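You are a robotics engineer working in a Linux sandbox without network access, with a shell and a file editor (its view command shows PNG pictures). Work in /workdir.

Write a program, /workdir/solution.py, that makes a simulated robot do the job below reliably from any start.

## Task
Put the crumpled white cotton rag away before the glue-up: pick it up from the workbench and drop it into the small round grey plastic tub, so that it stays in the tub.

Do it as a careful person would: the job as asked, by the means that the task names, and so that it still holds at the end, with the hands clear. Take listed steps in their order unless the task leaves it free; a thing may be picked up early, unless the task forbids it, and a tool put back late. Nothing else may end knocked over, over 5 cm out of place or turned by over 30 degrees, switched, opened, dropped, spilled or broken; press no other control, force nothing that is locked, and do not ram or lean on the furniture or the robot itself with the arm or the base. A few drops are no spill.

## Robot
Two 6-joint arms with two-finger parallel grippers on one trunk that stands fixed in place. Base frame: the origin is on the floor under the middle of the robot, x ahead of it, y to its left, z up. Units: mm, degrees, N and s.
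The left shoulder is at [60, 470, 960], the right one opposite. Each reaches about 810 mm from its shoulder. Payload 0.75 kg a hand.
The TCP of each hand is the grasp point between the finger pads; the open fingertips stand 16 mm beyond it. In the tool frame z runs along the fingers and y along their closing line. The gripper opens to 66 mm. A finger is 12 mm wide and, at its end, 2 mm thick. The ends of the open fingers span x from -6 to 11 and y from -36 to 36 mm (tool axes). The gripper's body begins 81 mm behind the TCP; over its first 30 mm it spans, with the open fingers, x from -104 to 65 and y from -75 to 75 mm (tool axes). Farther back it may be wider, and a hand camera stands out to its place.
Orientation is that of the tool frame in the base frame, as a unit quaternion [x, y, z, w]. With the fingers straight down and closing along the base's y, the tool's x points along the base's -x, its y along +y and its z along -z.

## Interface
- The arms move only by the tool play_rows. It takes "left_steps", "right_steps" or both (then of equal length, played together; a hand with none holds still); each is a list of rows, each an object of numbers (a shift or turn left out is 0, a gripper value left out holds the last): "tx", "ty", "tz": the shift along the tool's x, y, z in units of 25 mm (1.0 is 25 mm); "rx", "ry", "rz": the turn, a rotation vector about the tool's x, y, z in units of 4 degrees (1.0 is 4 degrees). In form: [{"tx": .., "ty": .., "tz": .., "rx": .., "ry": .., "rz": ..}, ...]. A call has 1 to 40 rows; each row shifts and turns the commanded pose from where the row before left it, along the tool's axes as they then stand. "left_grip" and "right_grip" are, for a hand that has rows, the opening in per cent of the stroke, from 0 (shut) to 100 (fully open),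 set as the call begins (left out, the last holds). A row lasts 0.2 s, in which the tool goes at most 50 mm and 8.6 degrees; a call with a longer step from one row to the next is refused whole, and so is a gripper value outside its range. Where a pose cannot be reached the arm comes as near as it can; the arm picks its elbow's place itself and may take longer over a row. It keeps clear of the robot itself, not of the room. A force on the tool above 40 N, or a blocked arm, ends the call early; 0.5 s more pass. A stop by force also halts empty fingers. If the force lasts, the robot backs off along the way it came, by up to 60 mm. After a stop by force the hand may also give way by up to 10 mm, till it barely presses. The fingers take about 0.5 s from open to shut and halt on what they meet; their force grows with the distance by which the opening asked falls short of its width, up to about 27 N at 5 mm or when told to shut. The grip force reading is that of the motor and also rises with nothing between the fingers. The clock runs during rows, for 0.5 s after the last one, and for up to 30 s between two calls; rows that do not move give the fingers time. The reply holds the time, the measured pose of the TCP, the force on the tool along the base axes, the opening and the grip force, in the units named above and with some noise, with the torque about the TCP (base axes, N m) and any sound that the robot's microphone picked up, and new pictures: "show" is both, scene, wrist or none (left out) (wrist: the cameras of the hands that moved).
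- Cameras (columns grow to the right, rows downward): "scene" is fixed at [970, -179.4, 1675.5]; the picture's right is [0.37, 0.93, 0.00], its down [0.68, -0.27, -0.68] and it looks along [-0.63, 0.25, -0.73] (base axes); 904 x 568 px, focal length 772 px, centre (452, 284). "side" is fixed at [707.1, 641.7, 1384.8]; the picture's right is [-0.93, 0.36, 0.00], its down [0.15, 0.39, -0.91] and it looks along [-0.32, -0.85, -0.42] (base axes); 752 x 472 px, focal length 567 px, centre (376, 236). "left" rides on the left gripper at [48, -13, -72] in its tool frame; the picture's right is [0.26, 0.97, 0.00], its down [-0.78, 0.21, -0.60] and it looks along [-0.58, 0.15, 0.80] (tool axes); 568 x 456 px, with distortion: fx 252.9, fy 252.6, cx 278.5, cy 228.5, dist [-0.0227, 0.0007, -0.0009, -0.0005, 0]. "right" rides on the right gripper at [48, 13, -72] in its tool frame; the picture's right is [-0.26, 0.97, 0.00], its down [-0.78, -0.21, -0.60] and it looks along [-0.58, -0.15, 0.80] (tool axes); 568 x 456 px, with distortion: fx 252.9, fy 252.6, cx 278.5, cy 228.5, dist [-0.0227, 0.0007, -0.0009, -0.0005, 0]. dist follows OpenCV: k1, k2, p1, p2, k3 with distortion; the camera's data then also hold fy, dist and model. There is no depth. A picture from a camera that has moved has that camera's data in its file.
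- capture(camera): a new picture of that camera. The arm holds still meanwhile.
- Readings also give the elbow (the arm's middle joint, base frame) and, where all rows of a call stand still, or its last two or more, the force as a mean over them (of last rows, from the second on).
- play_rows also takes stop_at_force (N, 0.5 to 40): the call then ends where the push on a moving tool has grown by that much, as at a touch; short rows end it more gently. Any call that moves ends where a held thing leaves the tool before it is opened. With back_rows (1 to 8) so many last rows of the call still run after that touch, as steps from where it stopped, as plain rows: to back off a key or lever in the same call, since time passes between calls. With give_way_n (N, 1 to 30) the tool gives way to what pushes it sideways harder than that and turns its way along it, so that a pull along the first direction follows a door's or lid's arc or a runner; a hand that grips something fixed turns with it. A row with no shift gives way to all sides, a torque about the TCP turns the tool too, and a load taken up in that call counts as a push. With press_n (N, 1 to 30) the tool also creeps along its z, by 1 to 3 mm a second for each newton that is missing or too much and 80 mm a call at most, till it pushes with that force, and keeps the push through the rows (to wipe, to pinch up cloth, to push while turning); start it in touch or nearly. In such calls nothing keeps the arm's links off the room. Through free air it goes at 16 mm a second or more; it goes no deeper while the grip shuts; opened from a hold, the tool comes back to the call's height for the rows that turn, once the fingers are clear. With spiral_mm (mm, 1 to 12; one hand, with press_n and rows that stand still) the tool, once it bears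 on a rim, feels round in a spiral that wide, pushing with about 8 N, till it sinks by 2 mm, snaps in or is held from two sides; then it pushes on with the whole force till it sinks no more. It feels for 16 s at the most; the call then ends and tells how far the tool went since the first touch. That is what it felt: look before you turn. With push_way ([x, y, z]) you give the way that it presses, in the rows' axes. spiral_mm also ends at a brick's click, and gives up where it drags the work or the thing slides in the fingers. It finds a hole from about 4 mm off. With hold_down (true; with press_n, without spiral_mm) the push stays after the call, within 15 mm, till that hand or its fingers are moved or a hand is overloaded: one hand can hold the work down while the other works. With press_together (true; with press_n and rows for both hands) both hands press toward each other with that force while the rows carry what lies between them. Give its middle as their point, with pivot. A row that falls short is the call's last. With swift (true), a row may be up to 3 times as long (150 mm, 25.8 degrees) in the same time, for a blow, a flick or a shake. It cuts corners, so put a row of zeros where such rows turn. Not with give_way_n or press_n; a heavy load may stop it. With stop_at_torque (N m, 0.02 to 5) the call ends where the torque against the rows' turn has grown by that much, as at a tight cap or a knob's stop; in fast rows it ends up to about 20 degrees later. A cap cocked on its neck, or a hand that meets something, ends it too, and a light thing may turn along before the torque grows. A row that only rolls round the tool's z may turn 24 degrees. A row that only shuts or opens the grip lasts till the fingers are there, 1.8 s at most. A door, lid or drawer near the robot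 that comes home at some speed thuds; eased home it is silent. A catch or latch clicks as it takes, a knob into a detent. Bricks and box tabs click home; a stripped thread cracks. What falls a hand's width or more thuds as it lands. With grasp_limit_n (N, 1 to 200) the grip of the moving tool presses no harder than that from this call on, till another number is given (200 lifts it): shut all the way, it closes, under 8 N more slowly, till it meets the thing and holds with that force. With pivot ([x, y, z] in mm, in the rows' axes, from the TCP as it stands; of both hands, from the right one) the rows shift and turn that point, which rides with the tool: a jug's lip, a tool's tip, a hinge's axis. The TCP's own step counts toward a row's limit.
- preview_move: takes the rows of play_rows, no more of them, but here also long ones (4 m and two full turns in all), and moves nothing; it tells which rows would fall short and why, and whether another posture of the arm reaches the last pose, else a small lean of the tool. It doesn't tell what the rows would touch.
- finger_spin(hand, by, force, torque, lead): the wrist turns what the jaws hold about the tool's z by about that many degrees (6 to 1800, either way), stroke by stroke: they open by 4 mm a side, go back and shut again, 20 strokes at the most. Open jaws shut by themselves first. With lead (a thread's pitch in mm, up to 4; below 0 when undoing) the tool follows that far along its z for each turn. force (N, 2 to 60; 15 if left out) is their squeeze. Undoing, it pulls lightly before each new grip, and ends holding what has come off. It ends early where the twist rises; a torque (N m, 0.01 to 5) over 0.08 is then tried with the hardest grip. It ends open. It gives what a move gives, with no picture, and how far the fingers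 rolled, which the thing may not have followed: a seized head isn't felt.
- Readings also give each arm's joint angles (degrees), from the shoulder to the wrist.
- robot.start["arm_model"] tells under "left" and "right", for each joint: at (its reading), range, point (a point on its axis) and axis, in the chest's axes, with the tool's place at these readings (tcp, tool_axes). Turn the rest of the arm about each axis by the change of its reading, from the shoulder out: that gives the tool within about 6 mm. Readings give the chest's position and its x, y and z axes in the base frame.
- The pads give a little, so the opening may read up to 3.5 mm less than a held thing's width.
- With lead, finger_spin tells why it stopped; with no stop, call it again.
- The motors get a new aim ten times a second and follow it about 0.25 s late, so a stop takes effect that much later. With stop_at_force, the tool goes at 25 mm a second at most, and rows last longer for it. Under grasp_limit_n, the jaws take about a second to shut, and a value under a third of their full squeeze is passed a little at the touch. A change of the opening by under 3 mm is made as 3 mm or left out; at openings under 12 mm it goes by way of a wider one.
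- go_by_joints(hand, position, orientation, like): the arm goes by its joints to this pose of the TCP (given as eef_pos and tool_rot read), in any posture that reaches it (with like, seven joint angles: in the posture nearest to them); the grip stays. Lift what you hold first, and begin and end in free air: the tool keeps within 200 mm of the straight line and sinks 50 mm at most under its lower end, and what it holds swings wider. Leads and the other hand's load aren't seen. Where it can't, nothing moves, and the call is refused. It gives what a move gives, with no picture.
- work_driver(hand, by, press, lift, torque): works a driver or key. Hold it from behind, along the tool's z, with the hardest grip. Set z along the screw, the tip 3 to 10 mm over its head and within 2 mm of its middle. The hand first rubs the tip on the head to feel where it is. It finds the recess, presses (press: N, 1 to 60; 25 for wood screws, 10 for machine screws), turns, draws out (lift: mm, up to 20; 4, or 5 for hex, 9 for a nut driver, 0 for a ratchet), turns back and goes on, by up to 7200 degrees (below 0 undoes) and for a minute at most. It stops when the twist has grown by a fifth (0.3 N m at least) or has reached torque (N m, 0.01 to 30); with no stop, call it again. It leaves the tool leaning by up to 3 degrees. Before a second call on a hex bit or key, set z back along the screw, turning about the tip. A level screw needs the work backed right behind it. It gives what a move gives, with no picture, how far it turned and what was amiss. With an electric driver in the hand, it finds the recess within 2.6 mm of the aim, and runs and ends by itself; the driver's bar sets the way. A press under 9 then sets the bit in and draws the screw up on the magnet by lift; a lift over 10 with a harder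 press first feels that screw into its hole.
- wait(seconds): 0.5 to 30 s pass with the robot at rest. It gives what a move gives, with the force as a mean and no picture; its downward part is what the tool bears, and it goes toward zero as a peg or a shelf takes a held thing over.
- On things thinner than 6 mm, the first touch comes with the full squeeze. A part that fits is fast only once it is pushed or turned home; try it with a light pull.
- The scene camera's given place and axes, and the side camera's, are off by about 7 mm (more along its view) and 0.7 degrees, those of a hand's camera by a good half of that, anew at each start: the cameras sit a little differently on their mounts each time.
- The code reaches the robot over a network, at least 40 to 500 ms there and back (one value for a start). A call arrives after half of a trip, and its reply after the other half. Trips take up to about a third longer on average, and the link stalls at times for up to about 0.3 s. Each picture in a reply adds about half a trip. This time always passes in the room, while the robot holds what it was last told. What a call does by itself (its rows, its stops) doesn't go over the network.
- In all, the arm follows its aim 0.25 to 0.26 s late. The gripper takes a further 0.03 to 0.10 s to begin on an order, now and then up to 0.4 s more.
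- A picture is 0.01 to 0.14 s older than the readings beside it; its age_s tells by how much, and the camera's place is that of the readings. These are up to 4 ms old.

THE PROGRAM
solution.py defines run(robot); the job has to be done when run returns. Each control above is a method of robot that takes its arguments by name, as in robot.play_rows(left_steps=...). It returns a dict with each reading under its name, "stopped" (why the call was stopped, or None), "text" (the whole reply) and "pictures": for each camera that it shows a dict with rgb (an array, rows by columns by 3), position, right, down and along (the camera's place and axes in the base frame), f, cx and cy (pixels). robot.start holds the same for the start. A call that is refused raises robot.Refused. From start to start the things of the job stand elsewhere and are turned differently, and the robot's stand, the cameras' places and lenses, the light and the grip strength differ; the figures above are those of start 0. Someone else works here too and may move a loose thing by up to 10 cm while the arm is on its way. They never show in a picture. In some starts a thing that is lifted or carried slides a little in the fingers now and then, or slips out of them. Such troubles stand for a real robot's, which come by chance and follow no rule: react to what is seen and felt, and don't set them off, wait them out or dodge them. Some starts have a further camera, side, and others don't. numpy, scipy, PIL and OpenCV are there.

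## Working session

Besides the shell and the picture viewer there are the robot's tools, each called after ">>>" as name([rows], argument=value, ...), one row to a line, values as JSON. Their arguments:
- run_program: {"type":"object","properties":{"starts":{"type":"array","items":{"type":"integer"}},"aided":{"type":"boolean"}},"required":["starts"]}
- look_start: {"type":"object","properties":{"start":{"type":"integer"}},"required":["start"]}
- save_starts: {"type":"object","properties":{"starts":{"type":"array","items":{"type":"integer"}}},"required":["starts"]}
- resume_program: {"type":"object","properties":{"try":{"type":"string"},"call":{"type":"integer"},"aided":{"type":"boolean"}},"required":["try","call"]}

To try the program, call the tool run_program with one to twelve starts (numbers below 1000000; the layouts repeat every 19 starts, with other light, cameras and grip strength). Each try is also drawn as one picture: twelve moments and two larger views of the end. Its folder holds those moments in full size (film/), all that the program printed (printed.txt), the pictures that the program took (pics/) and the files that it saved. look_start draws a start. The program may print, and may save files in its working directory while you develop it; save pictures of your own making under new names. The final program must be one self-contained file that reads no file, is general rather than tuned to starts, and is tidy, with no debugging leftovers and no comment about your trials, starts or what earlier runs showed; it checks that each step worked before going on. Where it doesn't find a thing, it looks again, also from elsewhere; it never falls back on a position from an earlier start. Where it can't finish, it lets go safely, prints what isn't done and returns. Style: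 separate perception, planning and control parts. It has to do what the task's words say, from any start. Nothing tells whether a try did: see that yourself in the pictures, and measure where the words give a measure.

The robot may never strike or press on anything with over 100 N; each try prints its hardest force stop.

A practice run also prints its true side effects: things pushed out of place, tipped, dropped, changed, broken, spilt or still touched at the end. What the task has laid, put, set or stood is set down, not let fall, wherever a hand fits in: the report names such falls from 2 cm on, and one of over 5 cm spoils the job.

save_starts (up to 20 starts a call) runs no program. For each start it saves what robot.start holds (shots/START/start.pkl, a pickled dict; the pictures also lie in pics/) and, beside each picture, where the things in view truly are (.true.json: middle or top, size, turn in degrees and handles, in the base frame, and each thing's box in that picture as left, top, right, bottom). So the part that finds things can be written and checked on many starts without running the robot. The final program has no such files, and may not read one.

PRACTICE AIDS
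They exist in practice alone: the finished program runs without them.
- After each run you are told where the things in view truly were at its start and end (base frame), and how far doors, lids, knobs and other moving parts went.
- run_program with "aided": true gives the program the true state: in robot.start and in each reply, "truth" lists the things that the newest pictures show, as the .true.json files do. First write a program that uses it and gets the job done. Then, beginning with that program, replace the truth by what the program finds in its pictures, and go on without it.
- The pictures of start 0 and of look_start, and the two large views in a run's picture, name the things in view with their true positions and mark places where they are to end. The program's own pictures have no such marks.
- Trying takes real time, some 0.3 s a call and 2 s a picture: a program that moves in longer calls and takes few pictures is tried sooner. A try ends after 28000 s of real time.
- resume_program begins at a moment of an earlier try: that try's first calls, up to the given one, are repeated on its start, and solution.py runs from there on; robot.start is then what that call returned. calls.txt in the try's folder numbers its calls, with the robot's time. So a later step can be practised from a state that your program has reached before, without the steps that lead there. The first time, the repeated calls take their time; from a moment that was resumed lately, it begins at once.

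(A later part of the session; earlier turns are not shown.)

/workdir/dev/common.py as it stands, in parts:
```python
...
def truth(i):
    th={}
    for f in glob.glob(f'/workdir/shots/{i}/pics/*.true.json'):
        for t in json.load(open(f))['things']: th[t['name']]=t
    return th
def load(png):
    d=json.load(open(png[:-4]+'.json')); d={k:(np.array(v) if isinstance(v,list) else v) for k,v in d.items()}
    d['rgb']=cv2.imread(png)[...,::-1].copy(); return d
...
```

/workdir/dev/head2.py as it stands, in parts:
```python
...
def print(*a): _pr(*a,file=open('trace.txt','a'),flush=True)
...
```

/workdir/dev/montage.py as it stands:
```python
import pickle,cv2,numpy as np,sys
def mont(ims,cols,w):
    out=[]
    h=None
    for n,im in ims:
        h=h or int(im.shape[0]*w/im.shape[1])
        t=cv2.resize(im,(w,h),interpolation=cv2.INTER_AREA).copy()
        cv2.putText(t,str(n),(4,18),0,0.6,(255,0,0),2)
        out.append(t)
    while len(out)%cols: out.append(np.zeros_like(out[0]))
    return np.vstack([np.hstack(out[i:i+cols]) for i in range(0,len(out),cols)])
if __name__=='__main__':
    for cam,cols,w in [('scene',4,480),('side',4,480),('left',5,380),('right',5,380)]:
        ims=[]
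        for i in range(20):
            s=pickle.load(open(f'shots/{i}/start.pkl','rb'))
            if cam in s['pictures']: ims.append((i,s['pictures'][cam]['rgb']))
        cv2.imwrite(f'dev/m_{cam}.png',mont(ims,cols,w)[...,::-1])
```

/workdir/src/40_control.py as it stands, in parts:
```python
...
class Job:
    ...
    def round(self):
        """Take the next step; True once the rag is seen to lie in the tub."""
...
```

View /workdir/dev/a.png

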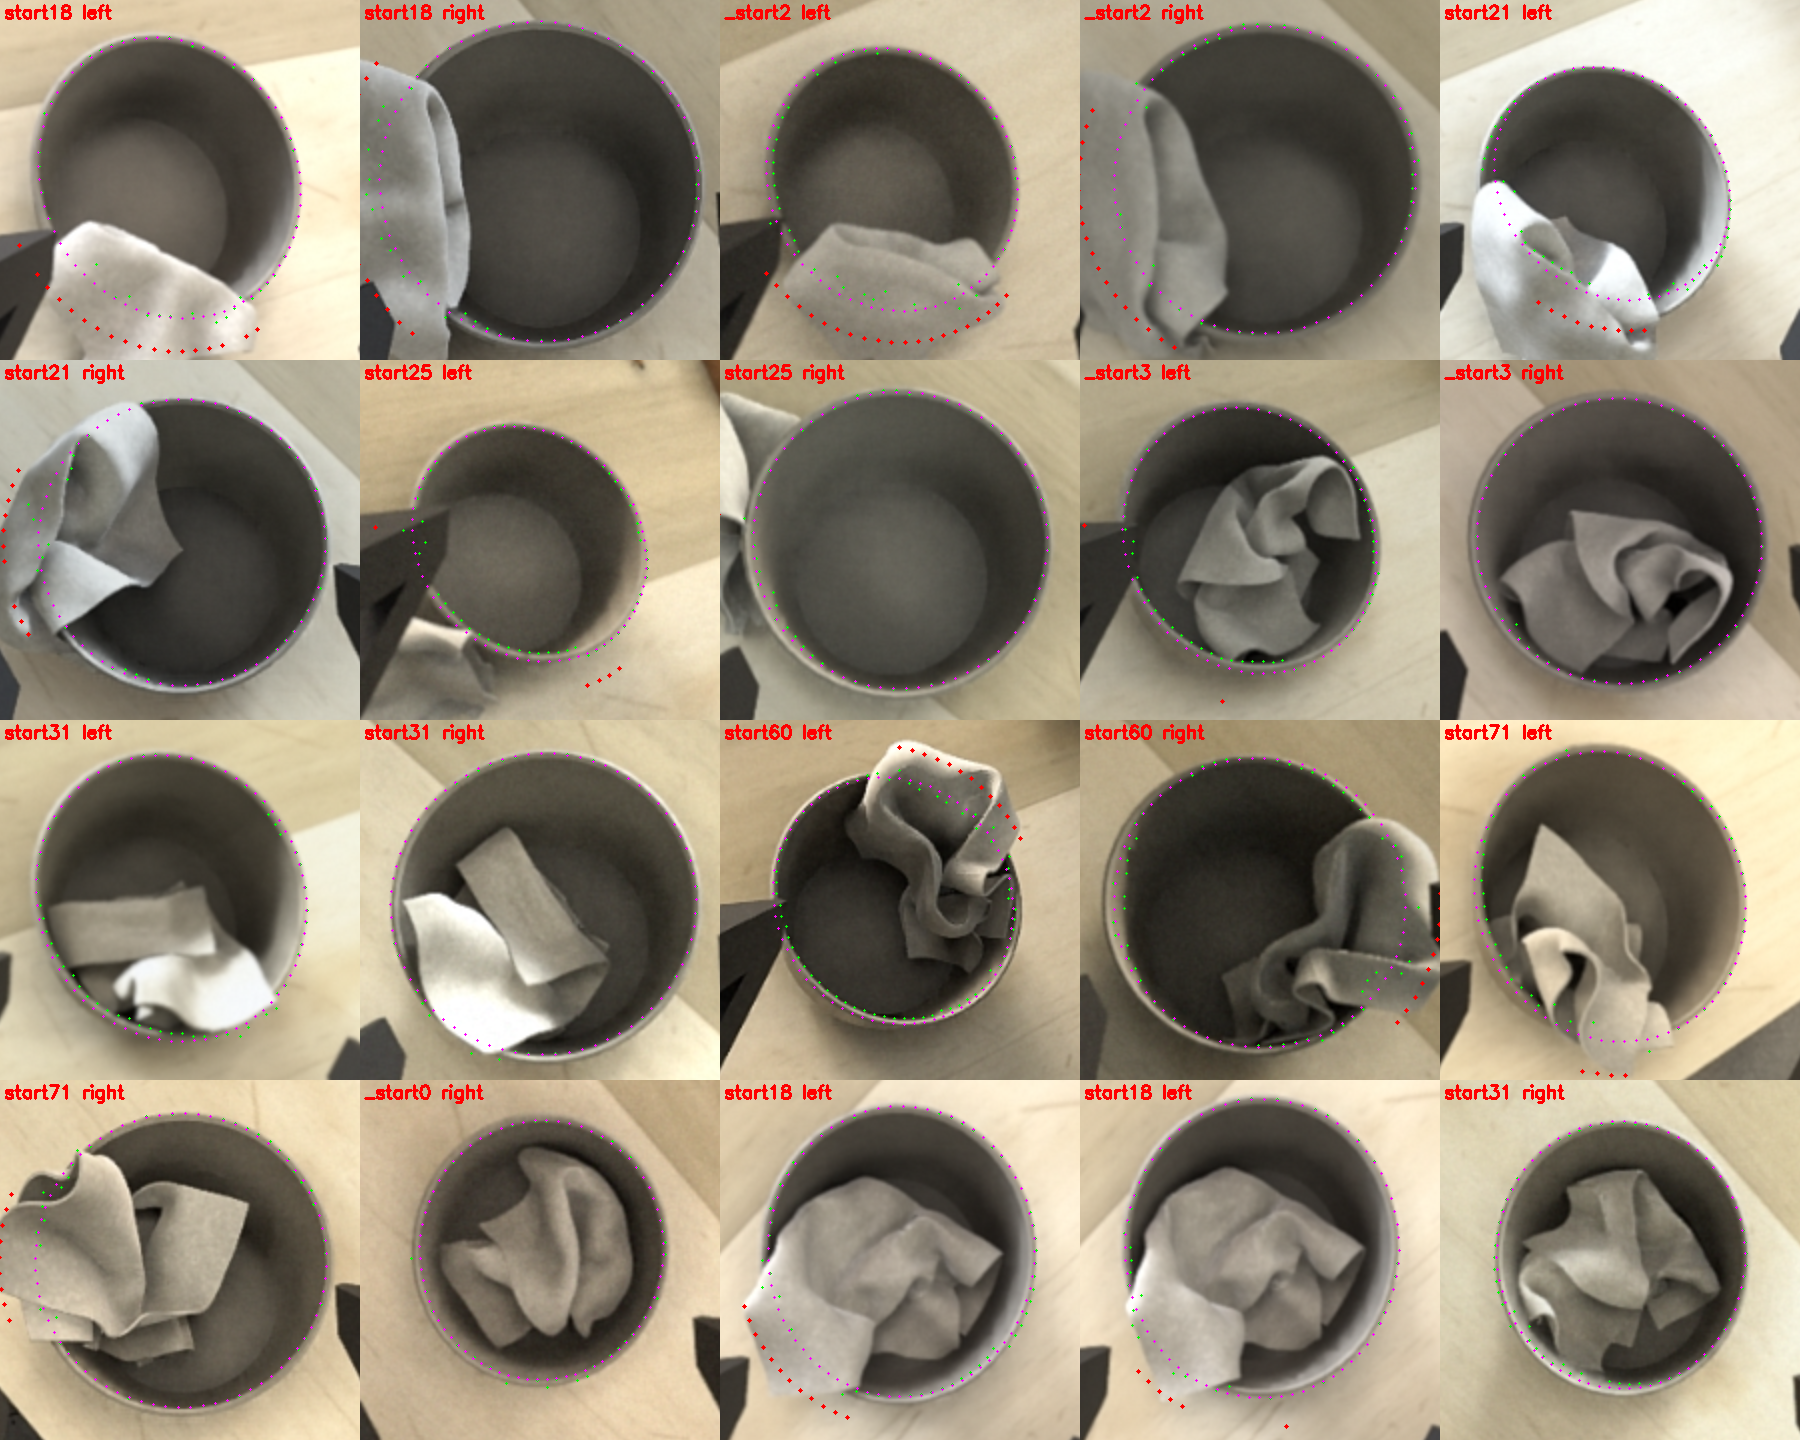

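```bash
cd /workdir/dev; cat > hang.py <<'E'
from common import *
from scipy.spatial.transform import Rotation as R
SH={'left':np.array([60,470,960.]),'right':np.array([60,-470,960.])}
for d in sorted(sum([glob.glob('/workdir/runs/'+p) for p in sys.argv[1:]],[])):
    L=pickle.load(open(d+'/log.pkl','rb')); last=None
    for tag,rep,tr in L:
        if 'left_eef_pos' in rep: last=rep
        if rep.get('truth') and last:
            r=[t for t in rep['truth'] if t['name']=='cotton rag']
            for h in SH:
                if r and 0.7<last[h+'_width']<10 and last[h+'_eef_pos'][2]>1040:
                    p=np.array(last[h+'_eef_pos']); b=np.arctan2(*(p-SH[h])[1::-1]); Q=R.from_euler('z',-b)
                    z=R.from_quat(last[h+'_tool_rot']).apply([0,0,1])
                    t=r[0]; loc=lambda q:Q.apply(np.array(q)-p).round().astype(int).tolist()
                    print(d[-11:],h[0],tag[-10:],'z',int(p[2]),'lean',int(np.degrees(np.arccos(-z[2]))),'c',loc(t['centre']),'size',t.get('size'),[loc(c) for c in t['own_corners']])
print(t)
E
python3 hang.py '009*' '011*'; python3 - <<'E'
from common import *
for i in range(19):
    t=truth(i); r=np.array(t['cotton rag']['centre'][:2]); u=np.array(t['duct end cap']['centre'][:2])
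    print(i,r,round(np.hypot(*(r-[60,470]))),u,round(np.hypot(*(u-[60,470]))),round(np.hypot(*(u-[60,-470]))),round(np.hypot(*(u-r))))
E
```

```text
/009_start1 l short z 1056 lean 17 c [-11, 5, -20] size None [[54, 9, -79], [-28, -12, -58], [-55, -26, -41], [-44, 19, 12]]
/009_start1 l short z 1056 lean 17 c [-11, 5, -20] size None [[52, 9, -79], [-28, -12, -58], [-57, -26, -41], [-44, 19, 12]]
/009_start1 l short z 1056 lean 17 c [-11, 5, -20] size None [[52, 9, -79], [-28, -12, -58], [-57, -26, -41], [-44, 20, 12]]
/009_start1 l over z 1059 lean 32 c [-5, 5, -23] size None [[69, 7, -68], [-13, -11, -64], [-45, -24, -55], [-45, 20, -1]]
/009_start1 l over z 1059 lean 32 c [-5, 5, -23] size None [[70, 6, -68], [-13, -11, -64], [-44, -24, -55], [-44, 20, -1]]
009_start16 l short z 1052 lean 30 c [-15, 10, -33] size None [[11, 28, -95], [-3, 2, -71], [3, -18, -75], [-58, 17, 4]]
009_start16 l short z 1052 lean 30 c [-16, 9, -33] size None [[11, 28, -95], [-4, 2, -71], [3, -18, -75], [-58, 17, 4]]
009_start16 l short z 1052 lean 30 c [-16, 9, -33] size None [[10, 29, -95], [-4, 2, -71], [3, -18, -75], [-59, 17, 4]]
009_start16 l over z 1060 lean 43 c [-8, 8, -38] size None [[31, 26, -92], [12, -1, -72], [20, -20, -74], [-58, 16, -10]]
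009_start16 l over z 1060 lean 43 c [-8, 8, -38] size None [[31, 26, -92], [13, 0, -72], [20, -18, -74], [-57, 17, -10]]
009_start21 l short z 1053 lean 26 c [-7, 2, -19] size None [[57, 26, -74], [-6, -21, -47], [-23, -35, -47], [-53, 22, 15]]
009_start21 l short z 1053 lean 26 c [-8, 1, -19] size None [[56, 25, -74], [-7, -20, -48], [-23, -35, -47], [-53, 22, 15]]
009_start21 l short z 1053 lean 26 c [-8, 1, -19] size None [[56, 25, -74], [-7, -20, -48], [-23, -35, -47], [-53, 22, 15]]
009_start21 l over z 1062 lean 39 c [-3, 2, -20] size None [[70, 26, -61], [5, -21, -47], [-12, -35, -50], [-54, 22, 3]]
009_start21 l over z 1062 lean 39 c [-3, 2, -20] size None [[71, 25, -60], [6, -21, -47], [-12, -35, -50], [-54, 22, 3]]
009_start31 l lift z 1041 lean 47 c [5, -1, -37] size None [[63, -23, -69], [37, -5, -53], [22, -41, -59], [-52, 17, -28]]
009_start31 l lift z 1041 lean 47 c [5, -1, -34] size None [[63, -23, -66], [38, -6, -50], [22, -42, -56], [-52, 17, -26]]
009_start31 l short z 1054 lean 17 c [-13, 2, -34] size None [[28, -18, -90], [6, 0, -64], [-6, -34, -64], [-57, 26, 2]]
009_start31 l short z 1054 lean 17 c [-13, 2, -34] size None [[28, -18, -90], [6, 0, -64], [-6, -34, -64], [-57, 26, 2]]
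009_start31 l short z 1054 lean 17 c [-13, 2, -34] size None [[27, -18, -90], [6, 0, -64], [-6, -34, -64], [-57, 26, 2]]
009_start31 l over z 1059 lean 31 c [-5, 2, -36] size None [[46, -20, -82], [21, -1, -61], [8, -35, -65], [-57, 23, -11]]
009_start31 l over z 1059 lean 31 c [-4, 2, -36] size None [[47, -19, -82], [21, -2, -60], [9, -35, -64], [-56, 23, -11]]
009_start35 l short z 1043 lean 29 c [-11, 5, -40] size None [[32, 9, -115], [-1, -9, -59], [-9, -24, -65], [-59, 20, -15]]
009_start35 l short z 1043 lean 29 c [-12, 6, -40] size None [[32, 14, -115], [-2, -8, -60], [-9, -24, -65], [-59, 20, -15]]
009_start35 l short z 1043 lean 29 c [-12, 6, -40] size None [[32, 10, -115], [-2, -9, -60], [-9, -24, -65], [-59, 20, -15]]
009_start35 l over z 1051 lean 42 c [-3, 4, -43] size None [[51, 11, -107], [12, -11, -60], [4, -25, -67], [-54, 20, -29]]
009_start35 l over z 1051 lean 42 c [-3, 4, -43] size None [[48, 14, -108], [12, -11, -60], [5, -26, -67], [-54, 20, -29]]
009_start36 l lift z 1040 lean 35 c [7, 4, -28] size None [[68, 3, -61], [13, -13, -74], [-15, -22, -73], [-31, 25, -40]]
009_start36 l lift z 1040 lean 35 c [7, 4, -26] size None [[68, 2, -60], [13, -13, -73], [-15, -22, -72], [-31, 25, -38]]
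009_start36 l short z 1051 lean 37 c [7, 6, -28] size None [[63, 4, -64], [15, -9, -73], [-12, -20, -74], [-32, 26, -41]]
009_start36 l short z 1051 lean 37 c [7, 6, -28] size None [[62, 6, -65], [14, -8, -74], [-13, -20, -74], [-32, 26, -41]]
009_start36 l short z 1051 lean 37 c [7, 6, -28] size None [[62, 5, -65], [14, -8, -73], [-13, -20, -74], [-32, 26, -41]]
009_start36 l over z 1060 lean 48 c [11, 7, -26] size None [[69, 7, -54], [29, -8, -69], [2, -17, -75], [-22, 27, -46]]
009_start36 l over z 1060 lean 48 c [12, 7, -26] size None [[69, 7, -54], [29, -7, -69], [2, -18, -75], [-22, 27, -46]]
009_start43 l short z 1052 lean 36 c [-7, 5, -27] size None [[53, 3, -87], [-27, -8, -70], [-56, -19, -55], [-41, 13, 6]]
009_start43 l short z 1052 lean 36 c [-7, 4, -27] size None [[53, 3, -87], [-27, -8, -71], [-57, -18, -56], [-41, 13, 5]]
009_start43 l short z 1052 lean 36 c [-7, 4, -27] size None [[53, 3, -87], [-27, -8, -70], [-57, -20, -56], [-42, 13, 5]]
009_start43 l over z 1062 lean 47 c [-2, 6, -28] size None [[66, 2, -77], [-13, -7, -74], [-45, -17, -65], [-42, 14, -2]]
009_start43 l over z 1062 lean 47 c [-2, 6, -27] size None [[67, 3, -76], [-12, -6, -73], [-45, -17, -65], [-41, 14, -2]]
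009_start47 l short z 1053 lean 14 c [-15, 0, -20] size None [[12, -14, -98], [-23, -20, -52], [-39, -44, -31], [-46, 14, 26]]
009_start47 l short z 1053 lean 14 c [-15, 0, -20] size None [[11, -15, -97], [-23, -20, -51], [-40, -45, -30], [-46, 14, 27]]
009_start47 l short z 1053 lean 14 c [-15, 0, -20] size None [[12, -14, -98], [-23, -20, -51], [-40, -45, -30], [-46, 14, 27]]
009_start47 l over z 1061 lean 29 c [-9, 0, -25] size None [[35, -16, -93], [-9, -20, -58], [-32, -43, -42], [-51, 14, 12]]
009_start47 l over z 1061 lean 29 c [-9, 0, -25] size None [[35, -15, -93], [-9, -20, -57], [-31, -43, -42], [-50, 13, 12]]
/011_start0 l ench/pinch z 1120 lean 55 c [23, -3, -17] size None [[72, -3, -86], [31, -23, -51], [4, -29, -48], [-18, -3, -8]]
/011_start0 l put_in_tub z 1132 lean 55 c [26, -5, -19] size None [[78, -7, -87], [34, -23, -52], [5, -31, -48], [-15, -5, -8]]
/011_start0 l follow_tub z 1132 lean 55 c [26, -5, -19] size None [[78, -8, -87], [33, -24, -52], [5, -31, -48], [-15, -6, -8]]
/011_start0 l put_in_tub z 1068 lean 49 c [23, -5, -22] size None [[68, -9, -94], [28, -23, -56], [0, -31, -49], [-16, -6, -7]]
011_start18 l art_afresh z 1069 lean 29 c [19, 3, -64] size None [[-31, 63, -105], [46, -21, -157], [-20, 1, -64], [-28, 1, 6]]
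011_start18 l art_afresh z 1114 lean 34 c [20, 3, -66] size None [[-28, 27, -124], [50, -12, -157], [-23, 1, -63], [-28, 0, 3]]
011_start18 l put_in_tub z 1118 lean 28 c [16, 1, -68] size None [[-39, 20, -123], [62, -13, -159], [-29, -2, -60], [-27, 1, 5]]
011_start18 l follow_tub z 1118 lean 28 c [18, 2, -68] size None [[-29, 21, -127], [62, -13, -159], [-30, -1, -60], [-28, 0, 5]]
011_start18 l put_in_tub z 1119 lean 23 c [11, 4, -69] size None [[-32, 24, -126], [33, -10, -165], [-32, 1, -58], [-27, 0, 8]]
011_start18 l follow_tub z 1119 lean 23 c [11, 2, -69] size None [[-29, 19, -129], [36, -12, -165], [-33, 0, -59], [-27, 0, 7]]
011_start18 l put_in_tub z 1057 lean 13 c [11, 7, -69] size None [[-18, 38, -129], [11, -3, -153], [-33, 5, -59], [-25, 1, 12]]
011_start31 l ench/pinch z 1122 lean 55 c [-5, 1, -32] size None [[50, -18, -73], [22, -20, -54], [6, -31, -68], [-65, 8, -22]]
011_start31 l put_in_tub z 1130 lean 42 c [-12, 3, -31] size None [[37, -14, -82], [11, -15, -59], [-8, -24, -70], [-69, 10, -7]]
011_start31 l follow_tub z 1130 lean 42 c [-12, 3, -31] size None [[36, -15, -83], [10, -16, -60], [-9, -25, -70], [-70, 9, -8]]
011_start31 l put_in_tub z 1067 lean 34 c [-16, 4, -28] size None [[26, -12, -86], [3, -13, -60], [-18, -22, -68], [-69, 9, 3]]
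011_start31 r _rim/pinch z 1132 lean 38 c [17, -4, -74] size None [[64, -35, -114], [23, 10, -166], [-42, -11, -97], [20, 42, -21]]
011_start31 r put_in_tub z 1142 lean 27 c [6, -4, -78] size None [[-50, -29, -120], [14, -5, -172], [50, 42, -92], [47, -18, -22]]
011_start31 r follow_tub z 1142 lean 27 c [6, -4, -77] size None [[-50, -29, -120], [12, -7, -172], [52, 43, -91], [47, -18, -22]]
011_start31 r put_in_tub z 1064 lean 15 c [0, -4, -77] size None [[-42, -33, -124], [-7, 9, -159], [34, 48, -97], [43, -12, -29]]
/011_start6 l ench/pinch z 1119 lean 55 c [2, 6, -26] size None [[68, -10, -57], [23, -11, -68], [-3, -19, -71], [-57, 13, -3]]
/011_start6 l put_in_tub z 1126 lean 64 c [5, 10, -26] size None [[73, -6, -48], [33, -8, -63], [9, -14, -72], [-57, 15, -13]]
/011_start6 l follow_tub z 1126 lean 64 c [6, 9, -26] size None [[73, -8, -47], [33, -9, -63], [9, -15, -71], [-57, 15, -13]]
/011_start6 l put_in_tub z 1080 lean 66 c [6, 12, -25] size None [[73, -4, -45], [35, -6, -62], [11, -12, -71], [-56, 16, -14]]
{'name': 'cotton rag', 'centre': [576.0, -37.0, 1055.0], 'corners': [[611.0, -96.0, 1035.0], [621.0, -65.0, 1063.0], [535.0, 11.0, 1066.0], [520.0, -25.0, 1035.0]], 'top_z': 1091.0, 'own_corners': [[611.0, -96.0, 1035.0], [583.0, -70.0, 1018.0], [562.0, -57.0, 1009.0], [535.0, 11.0, 1066.0]], 'lies_open': 0.2}
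0 [684. 117.] 717 [ 464. -127.] 721 530 329
1 [734. 167.] 739 [513. -15.] 664 642 286
2 [684. 117.] 717 [ 450. -104.] 694 535 322
3 [684. 117.] 717 [515. -73.] 708 604 254
4 [684. 117.] 717 [ 425. -146.] 716 488 369
5 [734. 167.] 739 [ 503. -101.] 723 577 354
6 [684.  67.] 743 [583. -62.] 746 663 164
7 [684. 167.] 694 [ 437. -113.] 694 519 373
8 [684. 117.] 717 [469. -97.] 699 554 303
9 [734. 167.] 739 [508.  -5.] 653 646 284
10 [734. 167.] 739 [531. -47.] 699 633 295
11 [684. 217.] 673 [463. -32.] 644 595 333
12 [684. 117.] 717 [468. -50.] 661 586 273
13 [734. 167.] 739 [ 501. -116.] 733 566 367
14 [684. 167.] 694 [397. -52.] 621 537 361
15 [684. 167.] 694 [ 446. -104.] 692 532 361
16 [684.  67.] 743 [ 408. -145.] 707 476 348
17 [684. 217.] 673 [539. -76.] 726 620 327
18 [684. 117.] 717 [487.  39.] 607 664 212
```

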